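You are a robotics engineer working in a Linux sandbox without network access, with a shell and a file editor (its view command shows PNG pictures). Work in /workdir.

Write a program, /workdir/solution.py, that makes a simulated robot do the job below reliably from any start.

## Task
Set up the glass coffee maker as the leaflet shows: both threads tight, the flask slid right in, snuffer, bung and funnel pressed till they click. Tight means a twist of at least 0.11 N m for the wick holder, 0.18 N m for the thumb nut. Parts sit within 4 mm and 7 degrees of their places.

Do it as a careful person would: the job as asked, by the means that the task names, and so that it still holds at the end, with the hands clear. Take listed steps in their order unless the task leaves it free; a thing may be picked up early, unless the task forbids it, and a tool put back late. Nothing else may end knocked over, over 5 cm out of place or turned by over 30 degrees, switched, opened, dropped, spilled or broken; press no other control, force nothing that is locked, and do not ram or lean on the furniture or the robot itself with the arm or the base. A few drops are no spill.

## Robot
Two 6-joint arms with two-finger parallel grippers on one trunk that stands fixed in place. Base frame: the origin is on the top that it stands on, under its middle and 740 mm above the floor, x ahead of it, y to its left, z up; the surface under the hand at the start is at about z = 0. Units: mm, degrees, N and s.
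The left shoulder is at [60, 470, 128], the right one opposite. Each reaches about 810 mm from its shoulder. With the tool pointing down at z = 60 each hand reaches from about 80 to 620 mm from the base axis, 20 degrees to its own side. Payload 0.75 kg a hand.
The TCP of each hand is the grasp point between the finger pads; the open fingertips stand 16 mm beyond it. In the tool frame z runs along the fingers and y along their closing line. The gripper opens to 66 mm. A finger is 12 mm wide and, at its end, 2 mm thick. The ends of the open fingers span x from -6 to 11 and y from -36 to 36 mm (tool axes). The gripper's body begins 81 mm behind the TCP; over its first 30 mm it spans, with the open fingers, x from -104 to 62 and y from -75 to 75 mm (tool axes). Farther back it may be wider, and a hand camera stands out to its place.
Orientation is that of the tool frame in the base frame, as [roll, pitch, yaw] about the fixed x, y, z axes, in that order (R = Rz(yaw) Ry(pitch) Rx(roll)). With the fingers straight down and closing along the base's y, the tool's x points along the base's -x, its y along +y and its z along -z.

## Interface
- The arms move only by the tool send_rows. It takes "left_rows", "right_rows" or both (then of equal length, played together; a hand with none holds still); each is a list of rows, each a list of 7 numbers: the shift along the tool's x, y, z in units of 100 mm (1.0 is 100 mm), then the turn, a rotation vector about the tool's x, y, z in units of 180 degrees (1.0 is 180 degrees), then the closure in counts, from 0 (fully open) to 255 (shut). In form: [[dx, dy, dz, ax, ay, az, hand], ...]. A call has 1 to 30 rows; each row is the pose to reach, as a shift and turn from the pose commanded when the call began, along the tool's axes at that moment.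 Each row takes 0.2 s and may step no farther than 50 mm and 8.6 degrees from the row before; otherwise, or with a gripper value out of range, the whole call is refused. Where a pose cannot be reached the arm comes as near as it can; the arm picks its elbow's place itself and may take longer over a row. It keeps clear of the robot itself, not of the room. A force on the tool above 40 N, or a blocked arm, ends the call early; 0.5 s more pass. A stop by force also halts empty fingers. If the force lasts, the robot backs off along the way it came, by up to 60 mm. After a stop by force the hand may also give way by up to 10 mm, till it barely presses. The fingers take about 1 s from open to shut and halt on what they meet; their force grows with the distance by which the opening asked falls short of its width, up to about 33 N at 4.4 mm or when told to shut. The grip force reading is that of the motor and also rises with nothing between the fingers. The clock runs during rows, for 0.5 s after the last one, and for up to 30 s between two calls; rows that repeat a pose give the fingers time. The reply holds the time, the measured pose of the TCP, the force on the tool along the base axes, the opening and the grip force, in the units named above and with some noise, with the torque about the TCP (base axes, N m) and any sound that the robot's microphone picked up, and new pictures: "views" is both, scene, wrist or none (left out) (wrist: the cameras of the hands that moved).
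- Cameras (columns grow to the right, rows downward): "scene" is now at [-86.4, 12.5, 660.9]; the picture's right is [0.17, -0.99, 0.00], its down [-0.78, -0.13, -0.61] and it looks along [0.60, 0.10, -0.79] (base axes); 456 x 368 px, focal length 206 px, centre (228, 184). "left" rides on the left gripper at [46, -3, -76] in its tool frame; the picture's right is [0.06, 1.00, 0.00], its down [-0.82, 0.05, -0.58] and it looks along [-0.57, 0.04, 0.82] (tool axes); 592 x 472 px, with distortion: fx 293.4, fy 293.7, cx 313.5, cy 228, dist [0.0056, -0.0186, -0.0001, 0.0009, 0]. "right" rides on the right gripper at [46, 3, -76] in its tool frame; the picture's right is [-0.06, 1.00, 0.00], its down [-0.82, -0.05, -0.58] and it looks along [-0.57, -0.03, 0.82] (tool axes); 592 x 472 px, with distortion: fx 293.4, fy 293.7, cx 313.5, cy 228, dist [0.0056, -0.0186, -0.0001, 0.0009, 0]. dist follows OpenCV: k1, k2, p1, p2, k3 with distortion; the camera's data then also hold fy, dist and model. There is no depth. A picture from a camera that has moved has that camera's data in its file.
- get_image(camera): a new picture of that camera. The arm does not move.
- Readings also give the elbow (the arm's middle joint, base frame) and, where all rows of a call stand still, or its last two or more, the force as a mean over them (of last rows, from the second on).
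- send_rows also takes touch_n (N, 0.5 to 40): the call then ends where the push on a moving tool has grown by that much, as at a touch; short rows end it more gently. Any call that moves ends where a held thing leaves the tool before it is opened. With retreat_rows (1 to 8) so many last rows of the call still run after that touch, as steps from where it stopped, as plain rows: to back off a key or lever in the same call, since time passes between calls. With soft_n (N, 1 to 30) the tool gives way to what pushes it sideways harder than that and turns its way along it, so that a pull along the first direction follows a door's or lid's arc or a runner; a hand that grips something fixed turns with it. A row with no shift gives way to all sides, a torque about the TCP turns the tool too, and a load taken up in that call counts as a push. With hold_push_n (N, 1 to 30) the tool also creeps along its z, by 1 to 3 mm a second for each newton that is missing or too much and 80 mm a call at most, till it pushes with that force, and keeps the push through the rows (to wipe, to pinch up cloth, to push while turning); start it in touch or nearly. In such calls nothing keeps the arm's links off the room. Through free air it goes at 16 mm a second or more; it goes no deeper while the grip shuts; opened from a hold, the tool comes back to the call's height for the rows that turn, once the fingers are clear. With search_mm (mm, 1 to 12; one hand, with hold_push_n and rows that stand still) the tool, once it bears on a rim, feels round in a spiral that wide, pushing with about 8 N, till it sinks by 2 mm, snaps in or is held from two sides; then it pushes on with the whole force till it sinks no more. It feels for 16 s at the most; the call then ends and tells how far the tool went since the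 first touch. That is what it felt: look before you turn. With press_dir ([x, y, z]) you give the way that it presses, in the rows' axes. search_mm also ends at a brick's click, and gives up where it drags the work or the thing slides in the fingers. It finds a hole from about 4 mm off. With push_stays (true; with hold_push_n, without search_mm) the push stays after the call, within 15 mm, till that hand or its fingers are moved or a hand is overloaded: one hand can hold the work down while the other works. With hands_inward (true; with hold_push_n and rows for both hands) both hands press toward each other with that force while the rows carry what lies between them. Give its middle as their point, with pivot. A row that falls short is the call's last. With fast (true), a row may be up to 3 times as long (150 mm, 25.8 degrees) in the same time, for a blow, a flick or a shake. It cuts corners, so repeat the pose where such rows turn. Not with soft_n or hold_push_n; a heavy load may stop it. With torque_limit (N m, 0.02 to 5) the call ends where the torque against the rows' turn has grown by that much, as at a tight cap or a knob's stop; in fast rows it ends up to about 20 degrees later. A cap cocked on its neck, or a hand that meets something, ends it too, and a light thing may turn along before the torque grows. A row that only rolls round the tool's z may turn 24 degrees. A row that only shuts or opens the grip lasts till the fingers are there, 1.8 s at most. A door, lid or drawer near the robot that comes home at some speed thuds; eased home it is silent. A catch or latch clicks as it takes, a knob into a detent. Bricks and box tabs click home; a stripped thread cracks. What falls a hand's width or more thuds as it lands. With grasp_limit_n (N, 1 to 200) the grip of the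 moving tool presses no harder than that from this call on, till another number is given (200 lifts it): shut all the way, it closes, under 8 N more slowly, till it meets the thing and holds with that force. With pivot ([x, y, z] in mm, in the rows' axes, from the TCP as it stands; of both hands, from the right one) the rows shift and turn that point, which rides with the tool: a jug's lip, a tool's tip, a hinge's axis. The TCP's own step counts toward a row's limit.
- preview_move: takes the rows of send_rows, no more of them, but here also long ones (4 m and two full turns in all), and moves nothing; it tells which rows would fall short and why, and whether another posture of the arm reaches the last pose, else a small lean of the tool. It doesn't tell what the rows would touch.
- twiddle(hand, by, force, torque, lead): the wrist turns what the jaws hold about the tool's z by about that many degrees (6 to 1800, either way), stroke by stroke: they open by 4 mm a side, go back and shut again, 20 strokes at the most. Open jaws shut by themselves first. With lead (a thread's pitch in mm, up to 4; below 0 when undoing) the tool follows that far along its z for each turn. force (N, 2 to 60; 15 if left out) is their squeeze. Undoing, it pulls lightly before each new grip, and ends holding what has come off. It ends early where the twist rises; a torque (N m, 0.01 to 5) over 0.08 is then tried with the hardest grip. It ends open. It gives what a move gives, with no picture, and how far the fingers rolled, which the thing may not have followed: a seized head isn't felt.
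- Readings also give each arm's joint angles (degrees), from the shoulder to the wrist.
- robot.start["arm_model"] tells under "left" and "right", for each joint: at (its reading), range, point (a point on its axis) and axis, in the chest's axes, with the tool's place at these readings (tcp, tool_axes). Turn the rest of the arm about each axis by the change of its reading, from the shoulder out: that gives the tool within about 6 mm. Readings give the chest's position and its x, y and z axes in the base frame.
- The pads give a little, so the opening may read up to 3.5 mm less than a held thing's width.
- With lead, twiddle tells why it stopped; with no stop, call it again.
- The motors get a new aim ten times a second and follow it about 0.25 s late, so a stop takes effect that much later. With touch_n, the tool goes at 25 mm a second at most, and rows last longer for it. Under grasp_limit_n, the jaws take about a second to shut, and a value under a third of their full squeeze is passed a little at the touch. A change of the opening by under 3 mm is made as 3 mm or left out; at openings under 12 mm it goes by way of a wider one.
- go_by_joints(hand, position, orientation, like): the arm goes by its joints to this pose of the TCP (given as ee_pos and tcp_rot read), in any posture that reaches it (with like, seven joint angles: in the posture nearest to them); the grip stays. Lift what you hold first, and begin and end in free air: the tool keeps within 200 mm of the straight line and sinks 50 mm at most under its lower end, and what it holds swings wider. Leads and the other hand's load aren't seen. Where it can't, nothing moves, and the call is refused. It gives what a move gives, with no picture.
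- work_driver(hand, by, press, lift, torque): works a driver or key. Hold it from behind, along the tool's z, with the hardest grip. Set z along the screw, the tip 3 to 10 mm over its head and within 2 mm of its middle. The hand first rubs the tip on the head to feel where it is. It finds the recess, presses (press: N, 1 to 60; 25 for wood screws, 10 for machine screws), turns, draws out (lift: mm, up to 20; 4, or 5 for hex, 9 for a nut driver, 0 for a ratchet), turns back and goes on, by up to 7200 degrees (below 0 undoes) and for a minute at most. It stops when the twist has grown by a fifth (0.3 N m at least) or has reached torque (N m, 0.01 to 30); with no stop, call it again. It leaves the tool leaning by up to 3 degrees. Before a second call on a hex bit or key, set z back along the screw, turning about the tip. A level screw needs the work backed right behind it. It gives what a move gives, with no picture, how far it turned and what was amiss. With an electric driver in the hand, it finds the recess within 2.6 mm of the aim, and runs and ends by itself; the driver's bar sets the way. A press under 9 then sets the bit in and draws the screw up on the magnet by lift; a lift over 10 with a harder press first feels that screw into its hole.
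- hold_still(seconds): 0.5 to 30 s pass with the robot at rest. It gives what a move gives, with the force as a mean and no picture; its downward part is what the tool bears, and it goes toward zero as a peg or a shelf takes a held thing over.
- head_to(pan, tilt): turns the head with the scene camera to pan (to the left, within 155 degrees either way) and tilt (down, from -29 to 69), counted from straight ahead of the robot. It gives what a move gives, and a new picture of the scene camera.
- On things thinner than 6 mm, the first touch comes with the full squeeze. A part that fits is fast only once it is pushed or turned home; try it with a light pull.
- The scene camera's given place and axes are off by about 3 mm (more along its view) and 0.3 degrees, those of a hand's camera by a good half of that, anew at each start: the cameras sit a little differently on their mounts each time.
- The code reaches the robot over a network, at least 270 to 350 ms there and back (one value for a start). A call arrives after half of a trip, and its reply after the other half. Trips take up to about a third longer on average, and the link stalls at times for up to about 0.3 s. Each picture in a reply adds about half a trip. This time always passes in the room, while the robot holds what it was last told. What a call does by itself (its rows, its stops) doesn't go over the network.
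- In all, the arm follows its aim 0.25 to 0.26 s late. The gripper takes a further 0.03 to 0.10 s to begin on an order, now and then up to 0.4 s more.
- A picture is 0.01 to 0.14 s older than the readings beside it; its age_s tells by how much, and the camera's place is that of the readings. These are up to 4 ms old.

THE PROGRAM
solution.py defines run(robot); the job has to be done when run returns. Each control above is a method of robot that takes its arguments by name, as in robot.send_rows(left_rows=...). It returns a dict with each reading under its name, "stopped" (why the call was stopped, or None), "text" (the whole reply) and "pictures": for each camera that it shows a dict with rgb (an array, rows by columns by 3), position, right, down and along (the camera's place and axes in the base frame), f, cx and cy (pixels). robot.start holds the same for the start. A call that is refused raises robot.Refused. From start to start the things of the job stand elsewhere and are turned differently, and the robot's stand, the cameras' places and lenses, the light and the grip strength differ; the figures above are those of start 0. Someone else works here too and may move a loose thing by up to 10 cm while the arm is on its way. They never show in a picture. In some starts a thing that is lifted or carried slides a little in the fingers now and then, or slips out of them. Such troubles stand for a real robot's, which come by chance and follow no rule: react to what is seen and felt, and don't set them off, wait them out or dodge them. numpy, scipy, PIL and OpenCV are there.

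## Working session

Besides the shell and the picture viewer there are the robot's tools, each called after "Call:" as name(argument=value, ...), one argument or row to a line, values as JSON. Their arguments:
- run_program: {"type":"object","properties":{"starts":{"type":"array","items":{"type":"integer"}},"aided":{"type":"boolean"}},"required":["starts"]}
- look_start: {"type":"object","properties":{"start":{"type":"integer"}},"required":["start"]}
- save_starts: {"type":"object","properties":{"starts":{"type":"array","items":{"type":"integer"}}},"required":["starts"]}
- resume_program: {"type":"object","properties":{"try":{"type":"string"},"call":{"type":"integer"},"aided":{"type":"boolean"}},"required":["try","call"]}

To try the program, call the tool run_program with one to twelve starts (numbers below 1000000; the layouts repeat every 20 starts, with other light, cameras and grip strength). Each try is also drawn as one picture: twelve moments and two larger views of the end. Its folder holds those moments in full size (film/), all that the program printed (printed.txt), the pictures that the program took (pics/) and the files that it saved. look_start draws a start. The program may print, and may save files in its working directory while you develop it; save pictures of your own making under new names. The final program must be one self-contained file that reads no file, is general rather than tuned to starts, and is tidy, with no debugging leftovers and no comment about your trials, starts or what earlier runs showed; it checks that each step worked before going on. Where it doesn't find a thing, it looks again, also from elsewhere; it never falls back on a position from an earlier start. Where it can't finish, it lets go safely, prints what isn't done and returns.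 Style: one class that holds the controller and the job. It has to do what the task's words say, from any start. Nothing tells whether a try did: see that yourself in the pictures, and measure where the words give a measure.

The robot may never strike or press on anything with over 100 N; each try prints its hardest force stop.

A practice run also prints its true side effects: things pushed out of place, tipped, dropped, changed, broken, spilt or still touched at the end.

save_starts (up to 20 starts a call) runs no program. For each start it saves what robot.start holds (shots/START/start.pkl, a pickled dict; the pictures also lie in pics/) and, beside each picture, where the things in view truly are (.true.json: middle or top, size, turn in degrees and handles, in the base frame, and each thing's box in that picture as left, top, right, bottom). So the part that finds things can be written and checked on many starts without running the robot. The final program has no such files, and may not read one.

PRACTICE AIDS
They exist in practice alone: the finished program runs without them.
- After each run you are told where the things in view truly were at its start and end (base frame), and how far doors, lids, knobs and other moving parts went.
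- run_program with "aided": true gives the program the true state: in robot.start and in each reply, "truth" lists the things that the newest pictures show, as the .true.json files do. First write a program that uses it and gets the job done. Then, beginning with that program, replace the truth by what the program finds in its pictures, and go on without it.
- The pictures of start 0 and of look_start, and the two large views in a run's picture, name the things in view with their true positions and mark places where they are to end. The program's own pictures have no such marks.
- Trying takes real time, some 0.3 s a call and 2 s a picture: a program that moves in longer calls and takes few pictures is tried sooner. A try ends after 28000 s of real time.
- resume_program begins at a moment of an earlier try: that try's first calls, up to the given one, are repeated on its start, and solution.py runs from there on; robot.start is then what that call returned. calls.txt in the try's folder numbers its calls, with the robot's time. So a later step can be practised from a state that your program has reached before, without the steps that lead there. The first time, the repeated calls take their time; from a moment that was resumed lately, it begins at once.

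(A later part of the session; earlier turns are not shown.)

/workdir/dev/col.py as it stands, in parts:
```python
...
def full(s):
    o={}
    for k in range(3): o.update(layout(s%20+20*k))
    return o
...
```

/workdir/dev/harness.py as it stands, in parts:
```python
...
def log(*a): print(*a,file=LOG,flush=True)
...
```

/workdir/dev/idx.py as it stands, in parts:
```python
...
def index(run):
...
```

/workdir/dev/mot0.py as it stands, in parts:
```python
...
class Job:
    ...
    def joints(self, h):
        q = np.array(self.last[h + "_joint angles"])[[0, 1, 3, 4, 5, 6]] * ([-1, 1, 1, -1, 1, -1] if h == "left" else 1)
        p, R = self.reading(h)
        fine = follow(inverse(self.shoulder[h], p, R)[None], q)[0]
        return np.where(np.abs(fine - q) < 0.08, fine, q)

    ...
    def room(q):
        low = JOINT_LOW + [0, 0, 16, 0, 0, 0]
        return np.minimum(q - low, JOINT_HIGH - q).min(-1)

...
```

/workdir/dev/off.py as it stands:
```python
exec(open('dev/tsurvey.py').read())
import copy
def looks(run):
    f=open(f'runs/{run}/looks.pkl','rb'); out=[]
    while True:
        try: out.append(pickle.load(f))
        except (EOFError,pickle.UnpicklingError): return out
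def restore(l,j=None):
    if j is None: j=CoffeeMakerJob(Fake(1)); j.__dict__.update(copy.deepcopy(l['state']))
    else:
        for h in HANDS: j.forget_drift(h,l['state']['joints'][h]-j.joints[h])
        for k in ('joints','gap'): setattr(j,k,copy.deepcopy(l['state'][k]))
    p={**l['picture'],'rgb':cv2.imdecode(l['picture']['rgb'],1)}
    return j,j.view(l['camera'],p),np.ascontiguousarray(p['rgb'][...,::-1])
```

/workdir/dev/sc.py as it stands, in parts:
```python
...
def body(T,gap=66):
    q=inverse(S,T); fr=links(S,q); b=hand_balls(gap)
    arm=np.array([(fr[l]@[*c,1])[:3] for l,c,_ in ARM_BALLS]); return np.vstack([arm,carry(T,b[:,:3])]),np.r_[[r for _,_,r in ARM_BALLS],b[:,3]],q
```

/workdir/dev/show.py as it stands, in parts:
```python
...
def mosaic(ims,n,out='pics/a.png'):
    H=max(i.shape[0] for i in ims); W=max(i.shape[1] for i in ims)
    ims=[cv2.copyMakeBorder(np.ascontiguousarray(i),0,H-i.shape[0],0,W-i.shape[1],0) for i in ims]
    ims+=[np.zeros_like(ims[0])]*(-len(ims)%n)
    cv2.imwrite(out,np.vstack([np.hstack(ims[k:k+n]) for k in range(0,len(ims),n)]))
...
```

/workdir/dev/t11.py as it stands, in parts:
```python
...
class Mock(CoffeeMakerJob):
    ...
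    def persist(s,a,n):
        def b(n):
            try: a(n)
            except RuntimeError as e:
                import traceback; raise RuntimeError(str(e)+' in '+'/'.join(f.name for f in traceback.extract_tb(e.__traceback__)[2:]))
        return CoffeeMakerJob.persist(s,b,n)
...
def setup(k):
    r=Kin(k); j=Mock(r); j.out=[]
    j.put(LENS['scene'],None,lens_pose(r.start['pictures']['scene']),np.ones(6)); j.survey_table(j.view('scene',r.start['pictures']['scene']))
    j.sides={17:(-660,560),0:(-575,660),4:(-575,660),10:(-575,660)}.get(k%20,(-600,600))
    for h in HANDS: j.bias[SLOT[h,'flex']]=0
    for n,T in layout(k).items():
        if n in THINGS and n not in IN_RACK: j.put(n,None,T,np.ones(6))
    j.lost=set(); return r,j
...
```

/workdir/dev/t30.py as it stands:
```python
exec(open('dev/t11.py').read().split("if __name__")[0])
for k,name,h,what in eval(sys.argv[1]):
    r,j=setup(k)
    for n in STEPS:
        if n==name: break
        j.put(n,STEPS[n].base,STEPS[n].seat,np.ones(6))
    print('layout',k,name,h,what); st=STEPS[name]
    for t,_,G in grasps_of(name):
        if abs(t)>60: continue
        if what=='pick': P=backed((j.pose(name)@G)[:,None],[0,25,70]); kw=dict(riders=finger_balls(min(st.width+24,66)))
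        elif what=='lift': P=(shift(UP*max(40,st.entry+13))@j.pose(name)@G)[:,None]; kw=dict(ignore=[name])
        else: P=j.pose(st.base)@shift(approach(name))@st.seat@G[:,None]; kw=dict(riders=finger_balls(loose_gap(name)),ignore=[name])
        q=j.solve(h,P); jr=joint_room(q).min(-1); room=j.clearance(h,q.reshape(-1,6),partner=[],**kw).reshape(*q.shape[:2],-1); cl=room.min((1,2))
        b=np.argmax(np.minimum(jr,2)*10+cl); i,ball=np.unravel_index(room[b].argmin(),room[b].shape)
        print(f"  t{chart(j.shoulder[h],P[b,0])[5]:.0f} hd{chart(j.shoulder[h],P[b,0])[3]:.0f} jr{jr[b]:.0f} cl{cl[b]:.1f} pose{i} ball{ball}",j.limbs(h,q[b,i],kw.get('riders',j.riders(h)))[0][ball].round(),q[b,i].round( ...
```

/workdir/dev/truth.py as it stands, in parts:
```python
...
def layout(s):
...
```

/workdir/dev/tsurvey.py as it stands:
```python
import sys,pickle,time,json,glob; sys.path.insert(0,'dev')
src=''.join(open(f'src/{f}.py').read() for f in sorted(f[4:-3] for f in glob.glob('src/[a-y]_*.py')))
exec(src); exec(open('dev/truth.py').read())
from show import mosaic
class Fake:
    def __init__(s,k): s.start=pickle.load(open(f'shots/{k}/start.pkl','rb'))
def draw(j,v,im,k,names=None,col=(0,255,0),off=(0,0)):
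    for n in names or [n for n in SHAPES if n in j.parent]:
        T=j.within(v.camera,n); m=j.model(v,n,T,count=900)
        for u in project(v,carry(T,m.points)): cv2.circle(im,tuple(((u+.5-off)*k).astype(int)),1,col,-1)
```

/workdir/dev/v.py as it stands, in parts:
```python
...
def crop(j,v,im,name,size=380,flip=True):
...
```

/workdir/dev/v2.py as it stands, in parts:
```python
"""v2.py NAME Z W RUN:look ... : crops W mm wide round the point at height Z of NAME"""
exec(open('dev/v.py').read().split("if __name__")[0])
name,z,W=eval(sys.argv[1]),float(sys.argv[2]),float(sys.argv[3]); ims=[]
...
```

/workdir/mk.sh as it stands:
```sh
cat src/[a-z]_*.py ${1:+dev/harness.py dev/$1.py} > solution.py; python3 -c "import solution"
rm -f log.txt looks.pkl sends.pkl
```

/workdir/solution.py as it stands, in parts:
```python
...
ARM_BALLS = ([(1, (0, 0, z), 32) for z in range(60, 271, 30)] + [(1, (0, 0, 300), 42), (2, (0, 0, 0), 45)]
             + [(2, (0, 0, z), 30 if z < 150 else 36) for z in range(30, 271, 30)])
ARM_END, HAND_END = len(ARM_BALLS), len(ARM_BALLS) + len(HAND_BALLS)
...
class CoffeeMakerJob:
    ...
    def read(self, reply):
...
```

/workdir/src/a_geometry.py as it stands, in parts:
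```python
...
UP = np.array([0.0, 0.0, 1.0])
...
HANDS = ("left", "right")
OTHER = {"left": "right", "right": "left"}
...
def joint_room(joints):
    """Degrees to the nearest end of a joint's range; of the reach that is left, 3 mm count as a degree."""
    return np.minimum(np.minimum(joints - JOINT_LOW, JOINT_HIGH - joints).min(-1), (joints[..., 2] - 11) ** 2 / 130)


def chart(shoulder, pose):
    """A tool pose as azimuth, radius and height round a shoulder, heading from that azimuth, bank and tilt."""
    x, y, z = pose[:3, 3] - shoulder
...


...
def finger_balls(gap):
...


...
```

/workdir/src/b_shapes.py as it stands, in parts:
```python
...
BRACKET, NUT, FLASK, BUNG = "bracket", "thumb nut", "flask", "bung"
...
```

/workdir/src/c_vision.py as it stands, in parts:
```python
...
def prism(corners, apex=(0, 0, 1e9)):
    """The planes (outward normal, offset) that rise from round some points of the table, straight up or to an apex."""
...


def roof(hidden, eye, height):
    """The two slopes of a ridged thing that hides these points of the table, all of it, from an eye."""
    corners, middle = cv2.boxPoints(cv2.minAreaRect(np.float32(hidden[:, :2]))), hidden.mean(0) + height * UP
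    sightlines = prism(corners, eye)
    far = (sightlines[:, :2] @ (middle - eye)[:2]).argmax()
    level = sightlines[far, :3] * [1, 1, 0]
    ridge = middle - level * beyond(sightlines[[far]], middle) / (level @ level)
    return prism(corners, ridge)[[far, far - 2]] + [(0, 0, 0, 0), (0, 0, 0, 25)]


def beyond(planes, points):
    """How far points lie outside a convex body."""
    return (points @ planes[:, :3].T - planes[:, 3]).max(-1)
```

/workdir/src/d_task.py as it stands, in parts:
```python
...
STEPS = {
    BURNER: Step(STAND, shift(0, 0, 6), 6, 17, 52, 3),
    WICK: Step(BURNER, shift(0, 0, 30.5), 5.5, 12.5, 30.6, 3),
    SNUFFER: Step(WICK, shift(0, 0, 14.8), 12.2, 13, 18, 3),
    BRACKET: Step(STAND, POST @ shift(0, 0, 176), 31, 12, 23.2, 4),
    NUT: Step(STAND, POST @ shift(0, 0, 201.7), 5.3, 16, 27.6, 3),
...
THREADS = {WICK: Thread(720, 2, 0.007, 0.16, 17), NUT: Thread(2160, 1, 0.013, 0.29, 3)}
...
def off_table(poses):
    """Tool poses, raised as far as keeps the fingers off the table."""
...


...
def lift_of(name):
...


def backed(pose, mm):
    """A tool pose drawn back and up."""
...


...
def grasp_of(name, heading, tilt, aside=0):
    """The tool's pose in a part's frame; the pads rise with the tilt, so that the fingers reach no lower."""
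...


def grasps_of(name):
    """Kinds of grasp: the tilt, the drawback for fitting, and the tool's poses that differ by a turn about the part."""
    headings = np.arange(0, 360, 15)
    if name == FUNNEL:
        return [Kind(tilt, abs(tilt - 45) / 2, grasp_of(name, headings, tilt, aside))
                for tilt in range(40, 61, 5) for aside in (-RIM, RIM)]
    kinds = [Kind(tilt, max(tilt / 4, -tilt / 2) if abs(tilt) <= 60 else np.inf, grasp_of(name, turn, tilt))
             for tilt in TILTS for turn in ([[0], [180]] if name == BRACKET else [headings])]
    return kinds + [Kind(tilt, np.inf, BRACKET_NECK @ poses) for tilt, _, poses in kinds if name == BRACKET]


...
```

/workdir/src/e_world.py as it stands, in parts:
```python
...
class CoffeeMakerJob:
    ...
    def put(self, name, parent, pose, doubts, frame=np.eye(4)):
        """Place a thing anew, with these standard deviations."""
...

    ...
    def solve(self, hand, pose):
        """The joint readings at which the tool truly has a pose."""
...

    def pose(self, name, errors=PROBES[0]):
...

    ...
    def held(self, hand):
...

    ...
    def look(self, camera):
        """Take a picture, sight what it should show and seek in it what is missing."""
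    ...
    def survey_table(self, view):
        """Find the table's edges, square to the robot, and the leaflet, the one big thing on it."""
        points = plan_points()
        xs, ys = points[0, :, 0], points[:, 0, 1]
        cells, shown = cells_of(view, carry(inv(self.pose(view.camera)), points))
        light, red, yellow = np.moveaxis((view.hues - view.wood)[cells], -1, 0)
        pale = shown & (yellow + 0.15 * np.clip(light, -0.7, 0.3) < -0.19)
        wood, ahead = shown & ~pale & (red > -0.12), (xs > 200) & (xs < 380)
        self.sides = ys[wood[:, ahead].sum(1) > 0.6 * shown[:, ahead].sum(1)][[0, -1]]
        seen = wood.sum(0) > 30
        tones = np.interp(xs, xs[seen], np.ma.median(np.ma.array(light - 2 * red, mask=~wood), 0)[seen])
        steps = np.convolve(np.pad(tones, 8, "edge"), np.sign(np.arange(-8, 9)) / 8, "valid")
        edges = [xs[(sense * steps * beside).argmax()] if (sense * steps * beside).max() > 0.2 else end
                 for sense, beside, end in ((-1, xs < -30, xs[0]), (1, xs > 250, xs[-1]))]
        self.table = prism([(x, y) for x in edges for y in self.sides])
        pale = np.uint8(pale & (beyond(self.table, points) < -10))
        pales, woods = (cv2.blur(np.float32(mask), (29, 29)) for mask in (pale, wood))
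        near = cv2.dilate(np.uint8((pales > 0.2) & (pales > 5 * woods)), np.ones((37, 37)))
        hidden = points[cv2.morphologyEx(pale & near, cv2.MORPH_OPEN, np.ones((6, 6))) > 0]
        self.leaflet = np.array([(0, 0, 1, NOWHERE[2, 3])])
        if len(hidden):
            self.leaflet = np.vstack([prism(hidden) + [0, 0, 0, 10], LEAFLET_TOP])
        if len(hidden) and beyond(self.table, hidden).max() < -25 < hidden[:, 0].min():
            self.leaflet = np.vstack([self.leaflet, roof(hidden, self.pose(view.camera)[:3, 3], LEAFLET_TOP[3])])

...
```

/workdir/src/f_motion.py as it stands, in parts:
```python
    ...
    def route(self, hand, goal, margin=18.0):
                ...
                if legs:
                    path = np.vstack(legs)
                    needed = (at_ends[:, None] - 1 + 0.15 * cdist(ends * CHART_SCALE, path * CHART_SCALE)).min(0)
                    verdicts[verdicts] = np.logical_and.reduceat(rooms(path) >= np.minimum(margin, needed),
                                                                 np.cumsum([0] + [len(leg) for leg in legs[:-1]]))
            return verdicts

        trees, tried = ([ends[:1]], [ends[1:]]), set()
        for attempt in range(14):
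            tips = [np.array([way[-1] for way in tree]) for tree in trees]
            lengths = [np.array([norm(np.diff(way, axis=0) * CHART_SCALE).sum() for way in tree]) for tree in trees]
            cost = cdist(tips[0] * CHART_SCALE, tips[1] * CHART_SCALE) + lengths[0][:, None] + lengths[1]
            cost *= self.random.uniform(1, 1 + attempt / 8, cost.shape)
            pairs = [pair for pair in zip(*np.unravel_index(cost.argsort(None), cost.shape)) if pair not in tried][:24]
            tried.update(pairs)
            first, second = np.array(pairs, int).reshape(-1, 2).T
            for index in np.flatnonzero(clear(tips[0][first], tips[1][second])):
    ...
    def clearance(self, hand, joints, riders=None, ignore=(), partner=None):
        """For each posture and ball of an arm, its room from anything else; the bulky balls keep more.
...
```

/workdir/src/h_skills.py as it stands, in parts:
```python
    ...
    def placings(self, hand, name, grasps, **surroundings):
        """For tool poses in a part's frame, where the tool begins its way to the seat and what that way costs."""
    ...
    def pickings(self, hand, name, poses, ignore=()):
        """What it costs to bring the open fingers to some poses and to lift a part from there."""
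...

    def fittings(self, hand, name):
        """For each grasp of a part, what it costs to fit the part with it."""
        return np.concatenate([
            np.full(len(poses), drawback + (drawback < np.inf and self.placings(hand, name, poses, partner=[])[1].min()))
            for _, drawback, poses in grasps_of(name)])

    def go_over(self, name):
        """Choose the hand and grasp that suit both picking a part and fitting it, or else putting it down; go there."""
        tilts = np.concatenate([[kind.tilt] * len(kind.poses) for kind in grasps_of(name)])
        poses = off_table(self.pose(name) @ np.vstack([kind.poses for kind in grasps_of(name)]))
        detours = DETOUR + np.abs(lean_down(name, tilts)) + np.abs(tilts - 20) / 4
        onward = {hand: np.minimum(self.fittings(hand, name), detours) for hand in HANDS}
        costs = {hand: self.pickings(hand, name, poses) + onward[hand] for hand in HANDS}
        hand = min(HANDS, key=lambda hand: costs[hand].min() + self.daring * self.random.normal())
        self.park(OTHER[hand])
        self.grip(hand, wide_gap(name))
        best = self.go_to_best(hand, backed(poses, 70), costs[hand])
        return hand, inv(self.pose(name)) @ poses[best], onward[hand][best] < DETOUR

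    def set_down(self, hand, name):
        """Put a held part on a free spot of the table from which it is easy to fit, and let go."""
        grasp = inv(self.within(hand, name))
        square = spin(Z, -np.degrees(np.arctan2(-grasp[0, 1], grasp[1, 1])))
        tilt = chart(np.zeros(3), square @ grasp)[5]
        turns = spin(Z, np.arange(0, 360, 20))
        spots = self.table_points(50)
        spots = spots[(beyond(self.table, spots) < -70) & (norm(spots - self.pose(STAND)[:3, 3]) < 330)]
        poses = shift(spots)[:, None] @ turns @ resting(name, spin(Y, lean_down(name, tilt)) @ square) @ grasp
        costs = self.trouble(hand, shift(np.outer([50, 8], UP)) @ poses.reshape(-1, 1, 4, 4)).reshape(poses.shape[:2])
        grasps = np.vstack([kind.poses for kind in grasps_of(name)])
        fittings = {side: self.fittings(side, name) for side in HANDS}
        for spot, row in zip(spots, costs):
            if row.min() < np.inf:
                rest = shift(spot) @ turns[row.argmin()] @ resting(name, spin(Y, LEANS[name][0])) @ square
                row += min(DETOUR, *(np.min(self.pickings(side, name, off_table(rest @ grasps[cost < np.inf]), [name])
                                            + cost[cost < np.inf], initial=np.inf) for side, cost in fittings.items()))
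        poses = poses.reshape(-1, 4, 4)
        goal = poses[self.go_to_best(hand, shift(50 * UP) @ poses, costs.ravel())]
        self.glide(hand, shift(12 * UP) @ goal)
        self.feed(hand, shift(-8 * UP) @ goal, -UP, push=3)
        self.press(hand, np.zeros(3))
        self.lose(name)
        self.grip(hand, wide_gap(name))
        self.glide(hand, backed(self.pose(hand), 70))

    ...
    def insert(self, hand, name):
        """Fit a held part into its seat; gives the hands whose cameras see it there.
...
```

```bash
cd /workdir; python3 dev/t30.py "[(0,BUNG,'left','pick'),(0,BUNG,'right','pick'),(10,BUNG,'left','pick')]" | grep -v 't-'; python3 - <<'E'
exec(open('/workdir/solution.py').read())
for i,b in enumerate(ARM_BALLS): print(i,b,end='; ')
print(); print(ARM_END,HAND_END)
E
```

```text
layout 0 bung left pick
  t0 hd105 jr-4 cl-38.7 pose2 ball11 [339. 254. 224.] [ -38.   64.   11.    0.  105. -105.]
  t10 hd60 jr-3 cl-24.8 pose0 ball9 [289. 274. 177.] [-41.  69.  11.   9.  95. -61.]
  t20 hd30 jr4 cl-18.4 pose0 ball11 [318. 244. 239.] [-41.  57.  38.  12.  69. -36.]
  t30 hd15 jr19 cl-21.6 pose0 ball24 [489. 111. 177.] [-40.  46.  61.  12.  45. -24.]
  t40 hd-46 jr15 cl-26.2 pose0 ball12 [375. 304. 246.] [-28.  51.  56. -40.  55.  73.]
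  t45 hd-46 jr16 cl-28.0 pose0 ball12 [375. 312. 245.] [-27.  50.  60. -48.  52.  81.]
  t50 hd-61 jr6 cl-23.1 pose0 ball11 [378. 329. 215.] [-24.  60.  44. -52.  69.  90.]
  t55 hd-61 jr6 cl-16.8 pose0 ball11 [380. 335. 211.] [-23.  60.  46. -58.  69.  95.]
  t60 hd-61 jr5 cl-11.1 pose0 ball11 [382. 340. 205.] [-22.  61.  48. -64.  69. 100.]
layout 0 bung right pick
  t0 hd20 jr-5 cl-27.5 pose0 ball5 [ 195. -325.  197.] [ 47.  71.  11.   0.  98. -20.]
  t10 hd35 jr-5 cl-24.3 pose0 ball27 [484.  65. 135.] [ 45.  71.  11.   6.  90. -36.]
  t20 hd35 jr-5 cl-20.7 pose0 ball5 [ 204. -333.  196.] [ 44.  71.  11.  12.  82. -38.]
  t30 hd50 jr-6 cl-15.4 pose0 ball5 [ 212. -340.  192.] [ 40.  72.  11.  25.  80. -57.]
  t40 hd65 jr-8 cl-9.7 pose0 ball5 [ 221. -348.  186.] [ 37.  74.  11.  39.  84. -75.]
  t45 hd5 jr-2 cl-33.0 pose0 ball34 [478.  62. 106.] [46. 68. 23.  6. 44. -9.]
  t50 hd5 jr4 cl-31.8 pose0 ball34 [473.  57. 100.] [ 46.  62.  38.  10.  30. -12.]
  t55 hd20 jr2 cl-11.6 pose0 ball5 [ 202. -345.  220.] [ 41.  64.  37.  40.  33. -51.]
  t60 hd20 jr4 cl-8.5 pose0 ball5 [ 200. -348.  226.] [ 41.  62.  44.  56.  27. -66.]
layout 10 bung left pick
  t0 hd146 jr-3 cl-33.7 pose0 ball12 [385. 254. 194.] [ -34.   69.   11.    0.  100. -146.]
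  t10 hd-5 jr2 cl-42.2 pose0 ball15 [446. 217. 237.] [-33.  56.  37.  -1.  77.   5.]
  t20 hd26 jr13 cl-30.8 pose0 ball16 [434. 191. 241.] [-37.  48.  55.  11.  60. -33.]
  t30 hd-65 jr4 cl-13.1 pose0 ball14 [454. 293. 226.] [-24.  56.  41. -30.  76.  79.]
  t40 hd-50 jr19 cl-5.4 pose0 ball4 [181. 419. 251.] [-23.  47.  64. -43.  56.  81.]
  t45 hd-50 jr20 cl-2.5 pose0 ball4 [181. 422. 252.] [-21.  46.  67. -50.  54.  88.]
  t50 hd-50 jr20 cl-0.2 pose0 ball4 [182. 425. 252.] [-20.  46.  69. -58.  53.  95.]
  t55 hd-35 jr25 cl1.9 pose0 ball4 [169. 426. 265.] [-22.  41.  84. -76.  37. 103.]
  t60 hd-50 jr18 cl2.9 pose0 ball4 [187. 428. 249.] [-18.  48.  73. -73.  55. 109.]
0 (1, (0, 0, 60), 32); 1 (1, (0, 0, 90), 32); 2 (1, (0, 0, 120), 32); 3 (1, (0, 0, 150), 32); 4 (1, (0, 0, 180), 32); 5 (1, (0, 0, 210), 32); 6 (1, (0, 0, 240), 32); 7 (1, (0, 0, 270), 32); 8 (1, (0, 0, 300), 42); 9 (2, (0, 0, 0), 45); 10 (2, (0, 0, 30), 30); 11 (2, (0, 0, 60), 30); 12 (2, (0, 0, 90), 30); 13 (2, (0, 0, 120), 30); 14 (2, (0, 0, 150), 36); 15 (2, (0, 0, 180), 36); 16 (2, (0, 0, 210), 36); 17 (2, (0, 0, 240), 36); 18 (2, (0, 0, 270), 36); 
19 44
```

```bash
cd /workdir; cat > /tmp/e.py <<'E'
import sys; sys.path.insert(0,'dev'); from ed import sub
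sub('c_vision','''    """How far points lie outside a convex body."""
    return (points @ planes[:, :3].T - planes[:, 3]).max(-1)
''','''    """How far points lie outside a convex body, from its nearest face or edge."""
    heights = points @ planes[:, :3].T - planes[:, 3]
    height, cosines = heights.max(-1), (planes[:, :3] @ planes[:, :3].T)[heights.argmax(-1)]
    aside = ((heights - height[..., None] * cosines) / np.sqrt(np.maximum(1 - cosines ** 2, 1e-3))).max(-1)
    return np.where(height > 0, np.hypot(height, aside), height)
''')
E
python3 /tmp/e.py; sh mk.sh; (V=1 python3 dev/t11.py 0 4 > /tmp/a.txt 2>&1 &); V=1 python3 dev/t11.py 10 8 > /tmp/b.txt 2>&1; sleep 10; cut -c1-200 /tmp/a.txt /tmp/b.txt | uniq -c
```

```text
      1 == layout 0
      1 burner: the burner has been put down for another grasp in 
      1   burner   101s   4cpu go_o r t20 c317 | set_ r t20 c57 | DOWN [350.  -0.] lean 0 | go_o l t10 c46 | inst l t10 c27 | peer r t45 c26 d240 el26
      1 wick holder: the wick holder has been put down for another grasp in 
      1   wick ho  360s   6cpu go_o r t40 c323 | set_ r t40 c50 | DOWN [350.  -0.] lean 0 | go_o l t10 c28 | inst l t10 c10 | peer r t45 c24 d240 el26 | span35 | scre l t0 c0
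      1 snuffer: the snuffer has been put down for another grasp in 
      1   snuffer  114s   3cpu go_o r t20 c314 | set_ r t20 c53 | DOWN [350.  -0.] lean 0 | go_o l t-30 c39 | inst l t-30 c14 | peer r t65 c27 d187 el6
      1   bracket   75s   1cpu go_o r t40 c43 | inst r t40 c13 | peer l t55 c12 d187 el16 | peer l t55 c8 d150 el16
      1   thumb n  436s   3cpu go_o r t30 c21 | inst r t30 c4 | peer l t55 c7 d150 el16 | span70 | hold l t50 c10 | scre r t30 c0
      1   flask     83s   1cpu go_o l t20 c38 | inst l t20 c14 | peer r t55 c19 d187 el16
      8 bung: no clear way for the left arm in pick/go_over/go_to_best/go_to_best
      1 FAIL gave up on the bung []
      1 total 1170 645 19
      1 == layout 4
      1 burner: the burner has been put down for another grasp in 
      1   burner   106s   2cpu go_o r t20 c317 | set_ r t20 c64 | DOWN [500.   0.] lean 0 | go_o l t30 c52 | inst l t30 c27 | peer r t55 c22 d187 el16
      1   wick ho  171s   3cpu go_o l t50 c50 | inst l t50 c15 | peer r t35 c26 d240 el36 | span125 | scre l t-10 c0
      1   snuffer   71s   2cpu go_o r t55 c65 | inst r t55 c32 | peer l t35 c17 d188 el36
      1   bracket   64s   1cpu go_o r t30 c38 | inst r t30 c13 | peer l t55 c13 d187 el16 | peer l t55 c11 d187 el16
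      1   thumb n  381s   3cpu go_o r t30 c19 | inst r t30 c2 | peer l t55 c7 d150 el16 | span100 | hold r t50 c51 | scre l t20 c0
      1   flask     86s   1cpu go_o l t10 c36 | inst l t10 c17 | peer r t45 c20 d187 el26
      1   bung      54s   1cpu go_o l t30 c29 | inst l t30 c15 | peer r t45 c14 d187 el26
      1   funnel    85s   1cpu go_o l t50 c22 | inst l t50 c1 | peer r t55 c5 d150 el16 | peer r t55 c3 d150 el16
      1   filter    83s   2cpu go_o l t50 c26 | inst l t50 c7 | peer r t55 c5 d150 el16
      1   lid       54s   2cpu go_o l t40 c18 | inst l t40 c1 | peer r t55 c7 d150 el16
      1 total 1155 570 17
      1 == layout 10
      1 burner: no clear way for the right arm in go_to_best/go_to_best
      1   burner    47s   3cpu go_o r t30 c51 | inst r t30 c27
      2 wick holder: no clear way for the right arm in go_to_best/go_to_best
      1   wick ho  342s   7cpu go_o r t50 c57 | inst r t50 c12 | peer l t15 c33 d240 el56 | span30 | scre r t30 c0
      1   snuffer   63s   2cpu go_o r t30 c40 | inst r t30 c18 | peer l t55 c33 d240 el16
      1   bracket   68s   1cpu go_o r t45 c47 | inst r t45 c16 | peer l t55 c20 d187 el16 | peer l t55 c17 d187 el16
      1   thumb n  410s   4cpu go_o r t30 c19 | inst r t30 c3 | peer l t55 c8 d150 el16 | span80 | hold l t50 c49 | scre r t25 c0
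      1   flask     92s   3cpu go_o l t50 c53 | inst l t50 c24 | peer r t45 c15 d187 el26
      1   bung      62s   2cpu go_o l t55 c48 | inst l t55 c19 | peer r t65 c11 d150 el6
      1   funnel    87s   1cpu go_o l t55 c32 | inst l t56 c5 | peer r t55 c5 d150 el16 | peer r t55 c2 d150 el16
      1   filter    84s   1cpu go_o l t55 c30 | inst l t56 c10 | peer r t55 c5 d150 el16
      1   lid       54s   1cpu go_o l t45 c20 | inst l t46 c1 | peer r t55 c7 d150 el16
      1 total 1309 718 27
      1 == layout 8
      1   burner    60s   2cpu go_o r t-10 c45 | inst r t-10 c24 | peer l t55 c13 d188 el16
      1   wick ho  179s   4cpu go_o r t10 c27 | inst r t10 c9 | peer l t55 c14 d188 el16 | span140 | scre r t-10 c0
      1   snuffer   65s   2cpu go_o r t-10 c34 | inst r t-10 c16 | peer l t35 c28 d240 el36
      1   bracket   71s   1cpu go_o r t-10 c34 | inst r t-10 c12 | peer l t75 c23 d150 el-4 | peer l t75 c21 d150 el-4
      1   thumb n  304s   3cpu go_o r t0 c12 | inst r t0 c2 | peer l t75 c19 d150 el-4 | span220 | hold l t50 c10 | scre r t0 c0
      1   flask     84s   3cpu go_o l t20 c38 | inst l t20 c16 | peer r t55 c22 d188 el16
      1   bung      68s   1cpu go_o r t10 c24 | inst r t10 c15 | peer l t65 c20 d150 el6
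      1   funnel    99s   2cpu go_o l t45 c27 | inst l t45 c10 | peer r t55 c8 d150 el16 | peer r t55 c4 d150 el16
      1   filter    85s   2cpu go_o l t50 c27 | inst l t50 c7 | peer r t55 c7 d150 el16
      1   lid       60s   1cpu go_o l t40 c18 | inst l t40 c1 | peer r t55 c9 d150 el16
      1 total 1075 498 21
```

```bash
cd /workdir; python3 dev/t30.py "[(0,BUNG,'right','pick'),(0,BUNG,'right','lift')]" | grep -v -E 't-|t[0-3]'; cat > dev/t32.py <<'E'
exec(open('dev/t11.py').read().split("if __name__")[0])
def tight(j,h,q,**kw):
    r=j.clearance(h,np.atleast_2d(q),**kw); return f"cl {r.min():.1f} ball {np.unravel_index(r.argmin(),r.shape)[1]} jr {joint_room(q).min():.1f} q{q.round()}"
old=Mock.route
def route(s,h,g,*a):
    w=old(s,h,g,*a)
    if w is None: print('  noroute',h,sys._getframe(3).f_code.co_name,chart(s.shoulder[h],s.pose(h)).round(),tight(s,h,s.joints[h]),'->',chart(s.shoulder[h],g).round(),tight(s,h,s.solve(h,g)))
    return w
Mock.route=route
r,j=setup(int(sys.argv[1]))
for n in list(STEPS)[:int(sys.argv[2])]:
    j.cur=n; j.out=[]; j.mode='put'; j.persist(j.install,n); print(n,j.out)
    if n in THREADS: j.mode='screw'; j.persist(j.screw,n)
E
python3 dev/t32.py 10 3 | cut -c1-260
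```

```text
layout 0 bung right pick
  t40 hd50 jr-8 cl-1.5 pose0 ball52 [484.  31.  12.] [ 38.  74.  11.  35.  75. -62.]
  t45 hd5 jr-2 cl-33.0 pose0 ball34 [478.  62. 106.] [46. 68. 23.  6. 44. -9.]
  t50 hd5 jr4 cl-31.8 pose0 ball34 [473.  57. 100.] [ 46.  62.  38.  10.  30. -12.]
  t55 hd20 jr2 cl-4.9 pose0 ball34 [480.  27.  93.] [ 41.  64.  37.  40.  33. -51.]
  t60 hd20 jr4 cl-2.3 pose2 ball37 [462. -13. 124.] [ 40.  50.  58.  59.  28. -70.]
layout 0 bung right lift
  t40 hd50 jr-4 cl4.4 pose0 ball5 [ 215. -347.  198.] [ 38.  70.  11.  34.  77. -60.]
  t45 hd50 jr-5 cl6.5 pose0 ball5 [ 218. -349.  195.] [ 37.  71.  11.  39.  75. -63.]
  t50 hd5 jr4 cl-28.3 pose0 ball37 [467.  49. 127.] [ 46.  60.  35.   8.  36. -11.]
  t55 hd20 jr4 cl-4.2 pose0 ball34 [480.  27. 133.] [ 41.  61.  35.  36.  37. -46.]
  t60 hd20 jr7 cl-2.8 pose0 ball34 [477.  22. 125.] [ 41.  59.  43.  49.  30. -59.]
  noroute right install [ 31. 595. -62.  24.   0.  30.] cl 39.0 ball 101 jr 30.0 q[ 26.  36.  73.  20.  46. -40.] -> [ 56. 624. -65. -42.   0.  30.] cl 24.1 ball 66 jr 14.5 q[ 62.  46.  54. -25.  61.  57.]
burner: no clear way for the right arm in go_to_best/go_to_best
burner ['go_o r t30 c51', 'inst r t30 c27']
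  noroute right install [ 43. 740. -69.  13.   0.  50.] cl 39.0 ball 77 jr 3.7 q[ 40.  62.  33.  22.  38. -28.] -> [ 56. 621. -42. -26.   0.  50.] cl 24.0 ball 127 jr 19.2 q[ 63.  34.  82. -54.  31.  74.]
wick holder: no clear way for the right arm in go_to_best/go_to_best
  noroute right install [ 43. 740. -69.  13.   0.  50.] cl 39.0 ball 77 jr 3.7 q[ 40.  62.  33.  22.  38. -28.] -> [ 56. 621. -42. -26.   0.  50.] cl 24.0 ball 127 jr 19.2 q[ 63.  34.  82. -54.  31.  74.]
wick holder: no clear way for the right arm in go_to_best/go_to_best
wick holder ['go_o r t50 c57', 'inst r t50 c12', 'peer l t15 c33 d240 el56']
snuffer ['go_o r t30 c40', 'inst r t30 c18', 'peer l t55 c33 d240 el16']
```

```bash
cd /workdir; cat > dev/t33.py <<'E'
exec(open('dev/t11.py').read().split("if __name__")[0])
for seed in (0,20):
  r,j=setup(seed); name=BUNG
  for upto in (FLASK,BUNG):
    for n in STEPS:
        if n==upto: break
        j.put(n,STEPS[n].base,STEPS[n].seat,np.ones(6))
    for h in HANDS:
        out=[]
        for t in range(10,70,5):
            P=j.pose(name)@grasp_of(name,np.arange(0,360,3),t); c=j.pickings(h,name,P); b=c.argmin()
            if c[b]<np.inf:
                PP=np.concatenate([backed(P[b][None],[0,25,70]),[lift_of(name)@P[b]]]); room=j.clearance(h,j.solve(h,PP),finger_balls(66),[name],[])
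                out.append(f"t{t} hd{chart(j.shoulder[h],P[b])[3]:.0f} c{c[b]:.0f} cl{room[:,:HAND_END].min():.1f} n{(c<np.inf).sum()}")
        print(seed,upto,h,*out,sep=' | ')
E
python3 dev/t33.py
```

```text
0 | flask | left
0 | flask | right | t55 hd23 c95 cl2.2 n1 | t60 hd26 c50 cl6.3 n2
0 | bung | left
0 | bung | right | t55 hd23 c153 cl0.5 n1 | t60 hd26 c57 cl6.3 n2
20 | flask | left
20 | flask | right
20 | bung | left
20 | bung | right
```

```bash
cd /workdir; cat > /tmp/e.py <<'E'
import sys; sys.path.insert(0,'dev'); from ed import sub
s=open('src/c_vision.py').read()
a,b=s.index('def roof('),s.index('def beyond(')
s=s[:a]+'''def wedge(hidden, eye, height):
    """The ends and slopes of a ridged thing that hides just these points of the table from an eye."""
    corners, middle = cv2.boxPoints(cv2.minAreaRect(np.float32(hidden[:, :2]))), hidden.mean(0) + height * UP
    walls, sightlines = prism(corners), prism(corners, eye)
    far = (walls[:, :3] @ (middle - eye)).argmax()
    away, ends = walls[far, :3], walls[[far - 1, far - 3], :3]
    ridge = middle - away * beyond(sightlines[[far]], middle) / (away @ sightlines[far, :3])
    foot = hidden[(hidden - middle) @ away < 0]
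    return np.vstack([np.c_[ends, (foot @ ends.T).max(0) + 6], sightlines[far],
                      prism(corners, ridge)[far - 2] + [0, 0, 0, 25]])


'''+s[b:]
open('src/c_vision.py','w').write(s)
sub('e_world','roof(hidden','wedge(hidden')
sub('d_task','''def grasps_of(name):''','''def grasps_of(name, pitch=15):''')
sub('d_task','headings = np.arange(0, 360, 15)','headings = np.arange(0, 360, pitch)')
sub('h_skills','''    def fittings(self, hand, name):
        """For each grasp of a part, what it costs to fit the part with it."""
        return np.concatenate([
            np.full(len(poses), drawback + (drawback < np.inf and self.placings(hand, name, poses, partner=[])[1].min()))
            for _, drawback, poses in grasps_of(name)])
''','''    def fittings(self, hand, name, kinds):
        """For each of some kinds' grasps, what it costs to fit the part with it."""
        return np.concatenate([
            np.full(len(poses), drawback + (drawback < np.inf and self.placings(hand, name, poses, partner=[])[1].min()))
            for _, drawback, poses in kinds])
''')
sub('h_skills','''        tilts = np.concatenate([[kind.tilt] * len(kind.poses) for kind in grasps_of(name)])
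        poses = off_table(self.pose(name) @ np.vstack([kind.poses for kind in grasps_of(name)]))
''','''        kinds = grasps_of(name, 4 if self.daring else 15)
        tilts = np.concatenate([[kind.tilt] * len(kind.poses) for kind in kinds])
        poses = off_table(self.pose(name) @ np.vstack([kind.poses for kind in kinds]))
''')
sub('h_skills','self.fittings(hand, name), detours','self.fittings(hand, name, kinds), detours')
sub('h_skills','self.fittings(side, name) for','self.fittings(side, name, grasps_of(name)) for')
sub('f_motion','for attempt in range(14):','for attempt in range(30):')
E
python3 /tmp/e.py; sh mk.sh; sed -i 's/for seed in (0,20)/for seed in (0,20,40)/; s/for upto in (FLASK,BUNG)/for upto in (BUNG,)/' dev/t33.py; python3 dev/t33.py;  python3 - <<'E'
exec(open('dev/t11.py').read().split("if __name__")[0])
for k in (0,4,10,20,24,30,40,44,50):
    r,j=setup(k); L=layout(k)['leaflet']; P=j.leaflet
    ax=L[:3,1]*np.sign(L[0,1]); al=L[:3,0]; t=np.arange(-400,400,2.)
    out=[]
    for z in (0,100,200,260):
        i=t[beyond(P,L[:3,3]+np.outer(t,ax)+UP*z)<0]; out.append(f"z{z}:{i.min(initial=999):.0f}..{i.max(initial=-999):.0f}")
    for a in (-80,0,80):
        i=t[beyond(P,L[:3,3]+np.outer(t,al)+UP*5+a*ax)<0]; out.append(f"{i.min():.0f}..{i.max():.0f}")
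    print(k,*out)
E
```

```text
0 | bung | left
0 | bung | right | t55 hd23 c139 cl0.5 n1 | t60 hd26 c47 cl8.3 n2
20 | bung | left
20 | bung | right | t60 hd26 c48 cl8.3 n2
40 | bung | left
40 | bung | right | t55 hd23 c139 cl0.5 n1 | t60 hd26 c47 cl8.3 n2
0 z0:-100..104 z100:-100..50 z200:-84..-4 z260:-74..-38 -212..224 -212..224 -210..224
4 z0:-100..104 z100:-100..46 z200:-90..-12 z260:-84..-46 -210..224 -210..224 -210..222
10 z0:-100..112 z100:-100..50 z200:-92..-10 z260:-84..-46 -210..224 -210..224 -208..224
20 z0:-104..100 z100:-102..48 z200:-84..-4 z260:-72..-36 -210..220 -212..220 -212..220
24 z0:-100..102 z100:-100..44 z200:-92..-14 z260:-84..-48 -208..224 -210..222 -210..222
30 z0:-96..108 z100:-96..50 z200:-88..-8 z260:-80..-42 -212..216 -212..216 -210..218
40 z0:-100..108 z100:-100..52 z200:-84..-4 z260:-74..-36 -212..226 -212..224 -212..224
44 z0:-98..106 z100:-98..50 z200:-86..-6 z260:-76..-40 -210..224 -210..224 -210..222
50 z0:-94..114 z100:-94..54 z200:-86..-6 z260:-80..-44 -210..218 -210..220 -210..220
```

```bash
cd /workdir; sed -i 's/cv2.MORPH_OPEN, np.ones((6, 6))/cv2.MORPH_OPEN, np.ones((7, 7))/' src/e_world.py; sh mk.sh; cat dev/t1.py | head -30; cat > dev/t34.py <<'E'
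exec(open('dev/off.py').read())
import glob,re,collections
S=collections.defaultdict(list)
for run in sorted(glob.glob(f'runs/{sys.argv[1]}_*')):
    run=run[5:]; idx=[int(m.group(1)) for m in re.finditer(r'LOOK (\d+) \w+ \S*line_up',open(f'runs/{run}/log.txt').read())]; L=looks(run)
    for i in idx:
        l=L[i]; s=l['state']; held=[n for n in STEPS if s['parent'][n]==OTHER[l['camera']]]
        if not held: continue
        j,v,im=restore(l); seen=[]
        j.view=lambda c:v; fits={}
        old=j.sight
        def sight(v,n):
            j.last=None; ok=old(v,n); fits[n]=(j.last[0].fit,j.last[0].shown) if j.last else (0,0); return ok
        j.sight=sight; j.lost=set(); j.find=lambda v:[]; j.look(l['camera']); f=fits.get(held[0],(0,0)); n=held[0]
        S[n].append(f"{f[0]*100:.0f}"+('' if n in v.seen else f"!({run[9:]}:{l['call']} n{f[1]})"))
for n in S: print(n,*S[n])
E
python3 dev/t34.py 049
```

```text
exec(open('dev/tsurvey.py').read())
ims=[]
for s in map(int,sys.argv[1:]):
    t0=time.time(); f=Fake(s); j=CoffeeMakerJob(f); v=j.view('scene',f.start['pictures']['scene']); j.survey_table(v)
    im=np.ascontiguousarray(f.start['pictures']['scene']['rgb'][...,::-1])
    P=plan_points(); into=inv(j.pose(v.camera)); c,sh=cells_of(v,carry(into,P))
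    plan=im[c]*(0.4+0.6*sh[...,None]); plan=plan.astype(np.uint8)
    plan[np.abs(beyond(j.table,P))<4]=(0,255,0)
    if j.leaflet: plan[np.abs(beyond(j.leaflet,P))<4]=(0,0,255)
    for fn in glob.glob(f'shots/{s}/pics/000_scene.true.json'):
        for t in json.load(open(fn))['things']:
            if t['name']=='leaflet':
                T=shift(t['centre'])@spin(Z,t['yaw']); b=carry(T,np.array([(a*t['size'][0]/2,b*t['size'][1]/2,0) for a,b in((1,1),(1,-1),(-1,-1),(-1,1))]))
                plan[np.abs(beyond(half_planes(b[:,:2]),P))<3]=(255,0,0)
                print(s,'leaflet out by',beyond(j.leaflet,b).max().round() if j.leaflet else None,t['centre'],t['size'],t['yaw'],'table',np.c_[j.table[0],j.table[1]].round(1).tolist(),round(time.time()-t0,2))
    plan=np.ascontiguousarray(plan.transpose(1,0,2)[::-1,::-1]); cv2.putText(plan,str(s),(5,20),0,.7,(0,255,255),2); ims.append(plan)
mosaic(ims,5)
burner 69 66 63 67 69 66 61 61 70 65 57 67 69 77 68 67 66 66 67 71 56 70 59 61 69 75
wick holder 84 88 78 91 63 73 79 87 82 86 92 85 81 82 75 91 74 78 72 75 67 73 66 75 71
snuffer 87 0!(1:222 n0) 66 63 65 67 0!(14:226 n0) 0!(14:232 n0) 94 84 0!(17:196 n0) 0!(17:201 n0) 74 68 84 92 78 77 74 68 0!(8:189 n0) 0!(8:196 n0) 76 71
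bracket 63 68 70 72 63 63 67 65 71 55 56 59 84 77 68 68 68 60 66 67 67 66 65 67 67 65 70 66 68 66 65 59 69 62 55 59 72 70 66
thumb nut 73 68 68 77 37!(14:329 n115) 31!(14:335 n110) 73 73 82 63 65 63 66 75 77 80 76 79 67 69 76 70 83
flask 57 60 55 58 46 48 56 54 54 55 58 63 53 53 56 54 54 62 55 59
bung 68 75 65 65 72 79 80 74 76 66 66 68 70 76 73 72 76 65 77 73 69
funnel 52 51 49 52 53 55 52 55 54 33 31!(18:614 n285) 44 50 52 39 37 54 51 51 58 25!(5:616 n323) 24!(5:623 n303) 21!(5:625 n272) 25!(5:632 n286) 28!(5:645 n314) 30!(5:652 n303) 49 55 59 50 53 48 50 55 52 51 44 43 43 36 35 33 24!(9:706 n318) 29!(9:713 n282) 30!(9:715 n269) 50 49 34
filter rod 63 57 68 61 63 69 53 55 58 58 53 54 61 57 59 59 65 69
lid 67 76 53 67 65 82 65 77 59 70 68 64 76 62 66 59 74 59 79 63 69
```

```bash
cd /workdir; W=170 ./lg 049_start5 606 626 "lost|went|stand|burner|thumb|snuffer|wick|bracket|lid|filter|funnel holder" | grep -v -E 'inch|glide' | head -50; cat > dev/t35.py <<'E'
exec(open('dev/v.py').read().split("if __name__")[0])
ims=[]
for s in sys.argv[2:]:
    run,n,cam=s.split(':'); L=looks(run.replace('_','_start')); l=[l for l in L if l['call']>=int(n) and l['camera'][0]==cam][0]
    j,v,im=restore(l); ims+=crop(j,v,im,eval(sys.argv[1]),470)
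mosaic(ims,4)
E
python3 dev/t35.py FUNNEL 049_5:616:r 049_5:616:l 049_9:706:r 049_9:706:l
```

```text
609 t1355 install/pick/shut_on/grip l n1 p[159. 255.5 233.4] F[-1.3 -1. 1. ] T[ 0. -0.11 0.11] g4.7
611 LOOK 115 left install/pick/check_load
 funnel ok n199 fit0.38 ev3 chi1 d266 mv[-9.5 -2.8 0.1 -0.8 2.7 -0. ] err[ 2.5 -7.3 -2.1] tilt 2.7/1
 flask ok n248 fit0.59 ev25 chi0 d420 mv[-0.6 0.6 -0.3 0.2 0.2 0.1] err[ 3.9 0.3 -0.6] tilt 0.2/0
 bung ok n126 fit0.90 ev46 chi1 d344 mv[-0.3 0.2 -0.1 -0.2 -0.1 -0.1] err[4.2 0.3 0.2] tilt 0.2/0
612 t1368 install l n26 p[203.9 84.7 441.9] F[ 0.7 3.5 -6.2] T[-0.03 -0.01 -0.04] g4.7
613 LOOK 116 left <module>/install/check_load
 funnel ok n195 fit0.34 ev7 chi4 d266 mv[-0.3 -0.2 0.3 -0.2 1.2 -0.4] err[10.4 -1.2 -1.7] tilt 1.2/2
614 t1370 insert/line_up/watch/grip r n1 p[ 379.6 -410.5 409.6] F[-0.8 -0.2 -2.5] T[-0.04 -0.06 -0.04] g65.7
615 t1376 line_up/watch/peer r n25 p[164.1 -3.4 244.5] F[ 0.1 -0.6 -0.7] T[0.04 0.04 0.03] g65.7
616 LOOK 117 right line_up/watch/peer
 funnel NO n338 fit0.22 ev-5 chi2 d149 mv[ 0.6 1.2 0. -0.1 -0. -0.1] err[10.2 -1.2 -1.7] tilt 1.1/2
 flask ok n196 fit0.68 ev23 chi1 d230 mv[ 1.1 0.6 0.1 0.2 -0.2 -0. ] err[ 3.9 0.2 -0.7] tilt 0.1/0
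 bung ok n279 fit0.84 ev43 chi3 d159 mv[ 0.1 0.1 -0.5 0.3 -0.3 -0.1] err[4.4 0.3 0.1] tilt 0.1/0
622 LOOK 118 left install/insert/line_up
 funnel ok n203 fit0.36 ev7 chi3 d266 mv[-0.2 1.6 0.4 0.5 0.1 -0.1] err[10.8 -0.8 -0.5] tilt 0.5/3
623 LOOK 119 right install/insert/line_up
 funnel NO n290 fit0.19 ev-2 chi0 d150 mv[-0.4 0.1 0.1 -0.1 0.2 -0. ] err[10.8 -0.8 -0.5] tilt 0.5/3
 flask ok n190 fit0.68 ev23 chi3 d230 mv[ 1. 1.1 0.4 0.3 -0.3 -0.2] err[ 4.3 0.2 -0.7] tilt 0.1/0
 bung ok n278 fit0.83 ev39 chi1 d159 mv[ 0.3 -0.1 -0.1 0.2 -0.2 -0.1] err[4.5 0.3 0. ] tilt 0.0/0
624 t1391 line_up/watch/peer r n8 p[165.1 -3.6 246.8] F[0.2 0.1 0.2] T[0. 0.01 0.04] g65.7
625 LOOK 120 right line_up/watch/peer
 funnel NO n289 fit0.22 ev-3 chi4 d150 mv[-0.4 0.5 0.1 -0.3 0.4 -0.1] err[10.5 -0.1 -2. ] tilt 0.6/3
 flask ok n194 fit0.68 ev24 chi1 d231 mv[ 1. 0.8 0.3 0.3 -0.2 -0.1] err[ 4.4 0.1 -0.7] tilt 0.1/0
 bung ok n286 fit0.84 ev38 chi0 d160 mv[ 0.1 0.2 -0.2 0.1 -0.1 -0. ] err[4.5 0.2 0. ] tilt 0.0/0
 misfit funnel [ 0.75 -0.85 -5.2 ] lean 0.6 doubt 1.50
```

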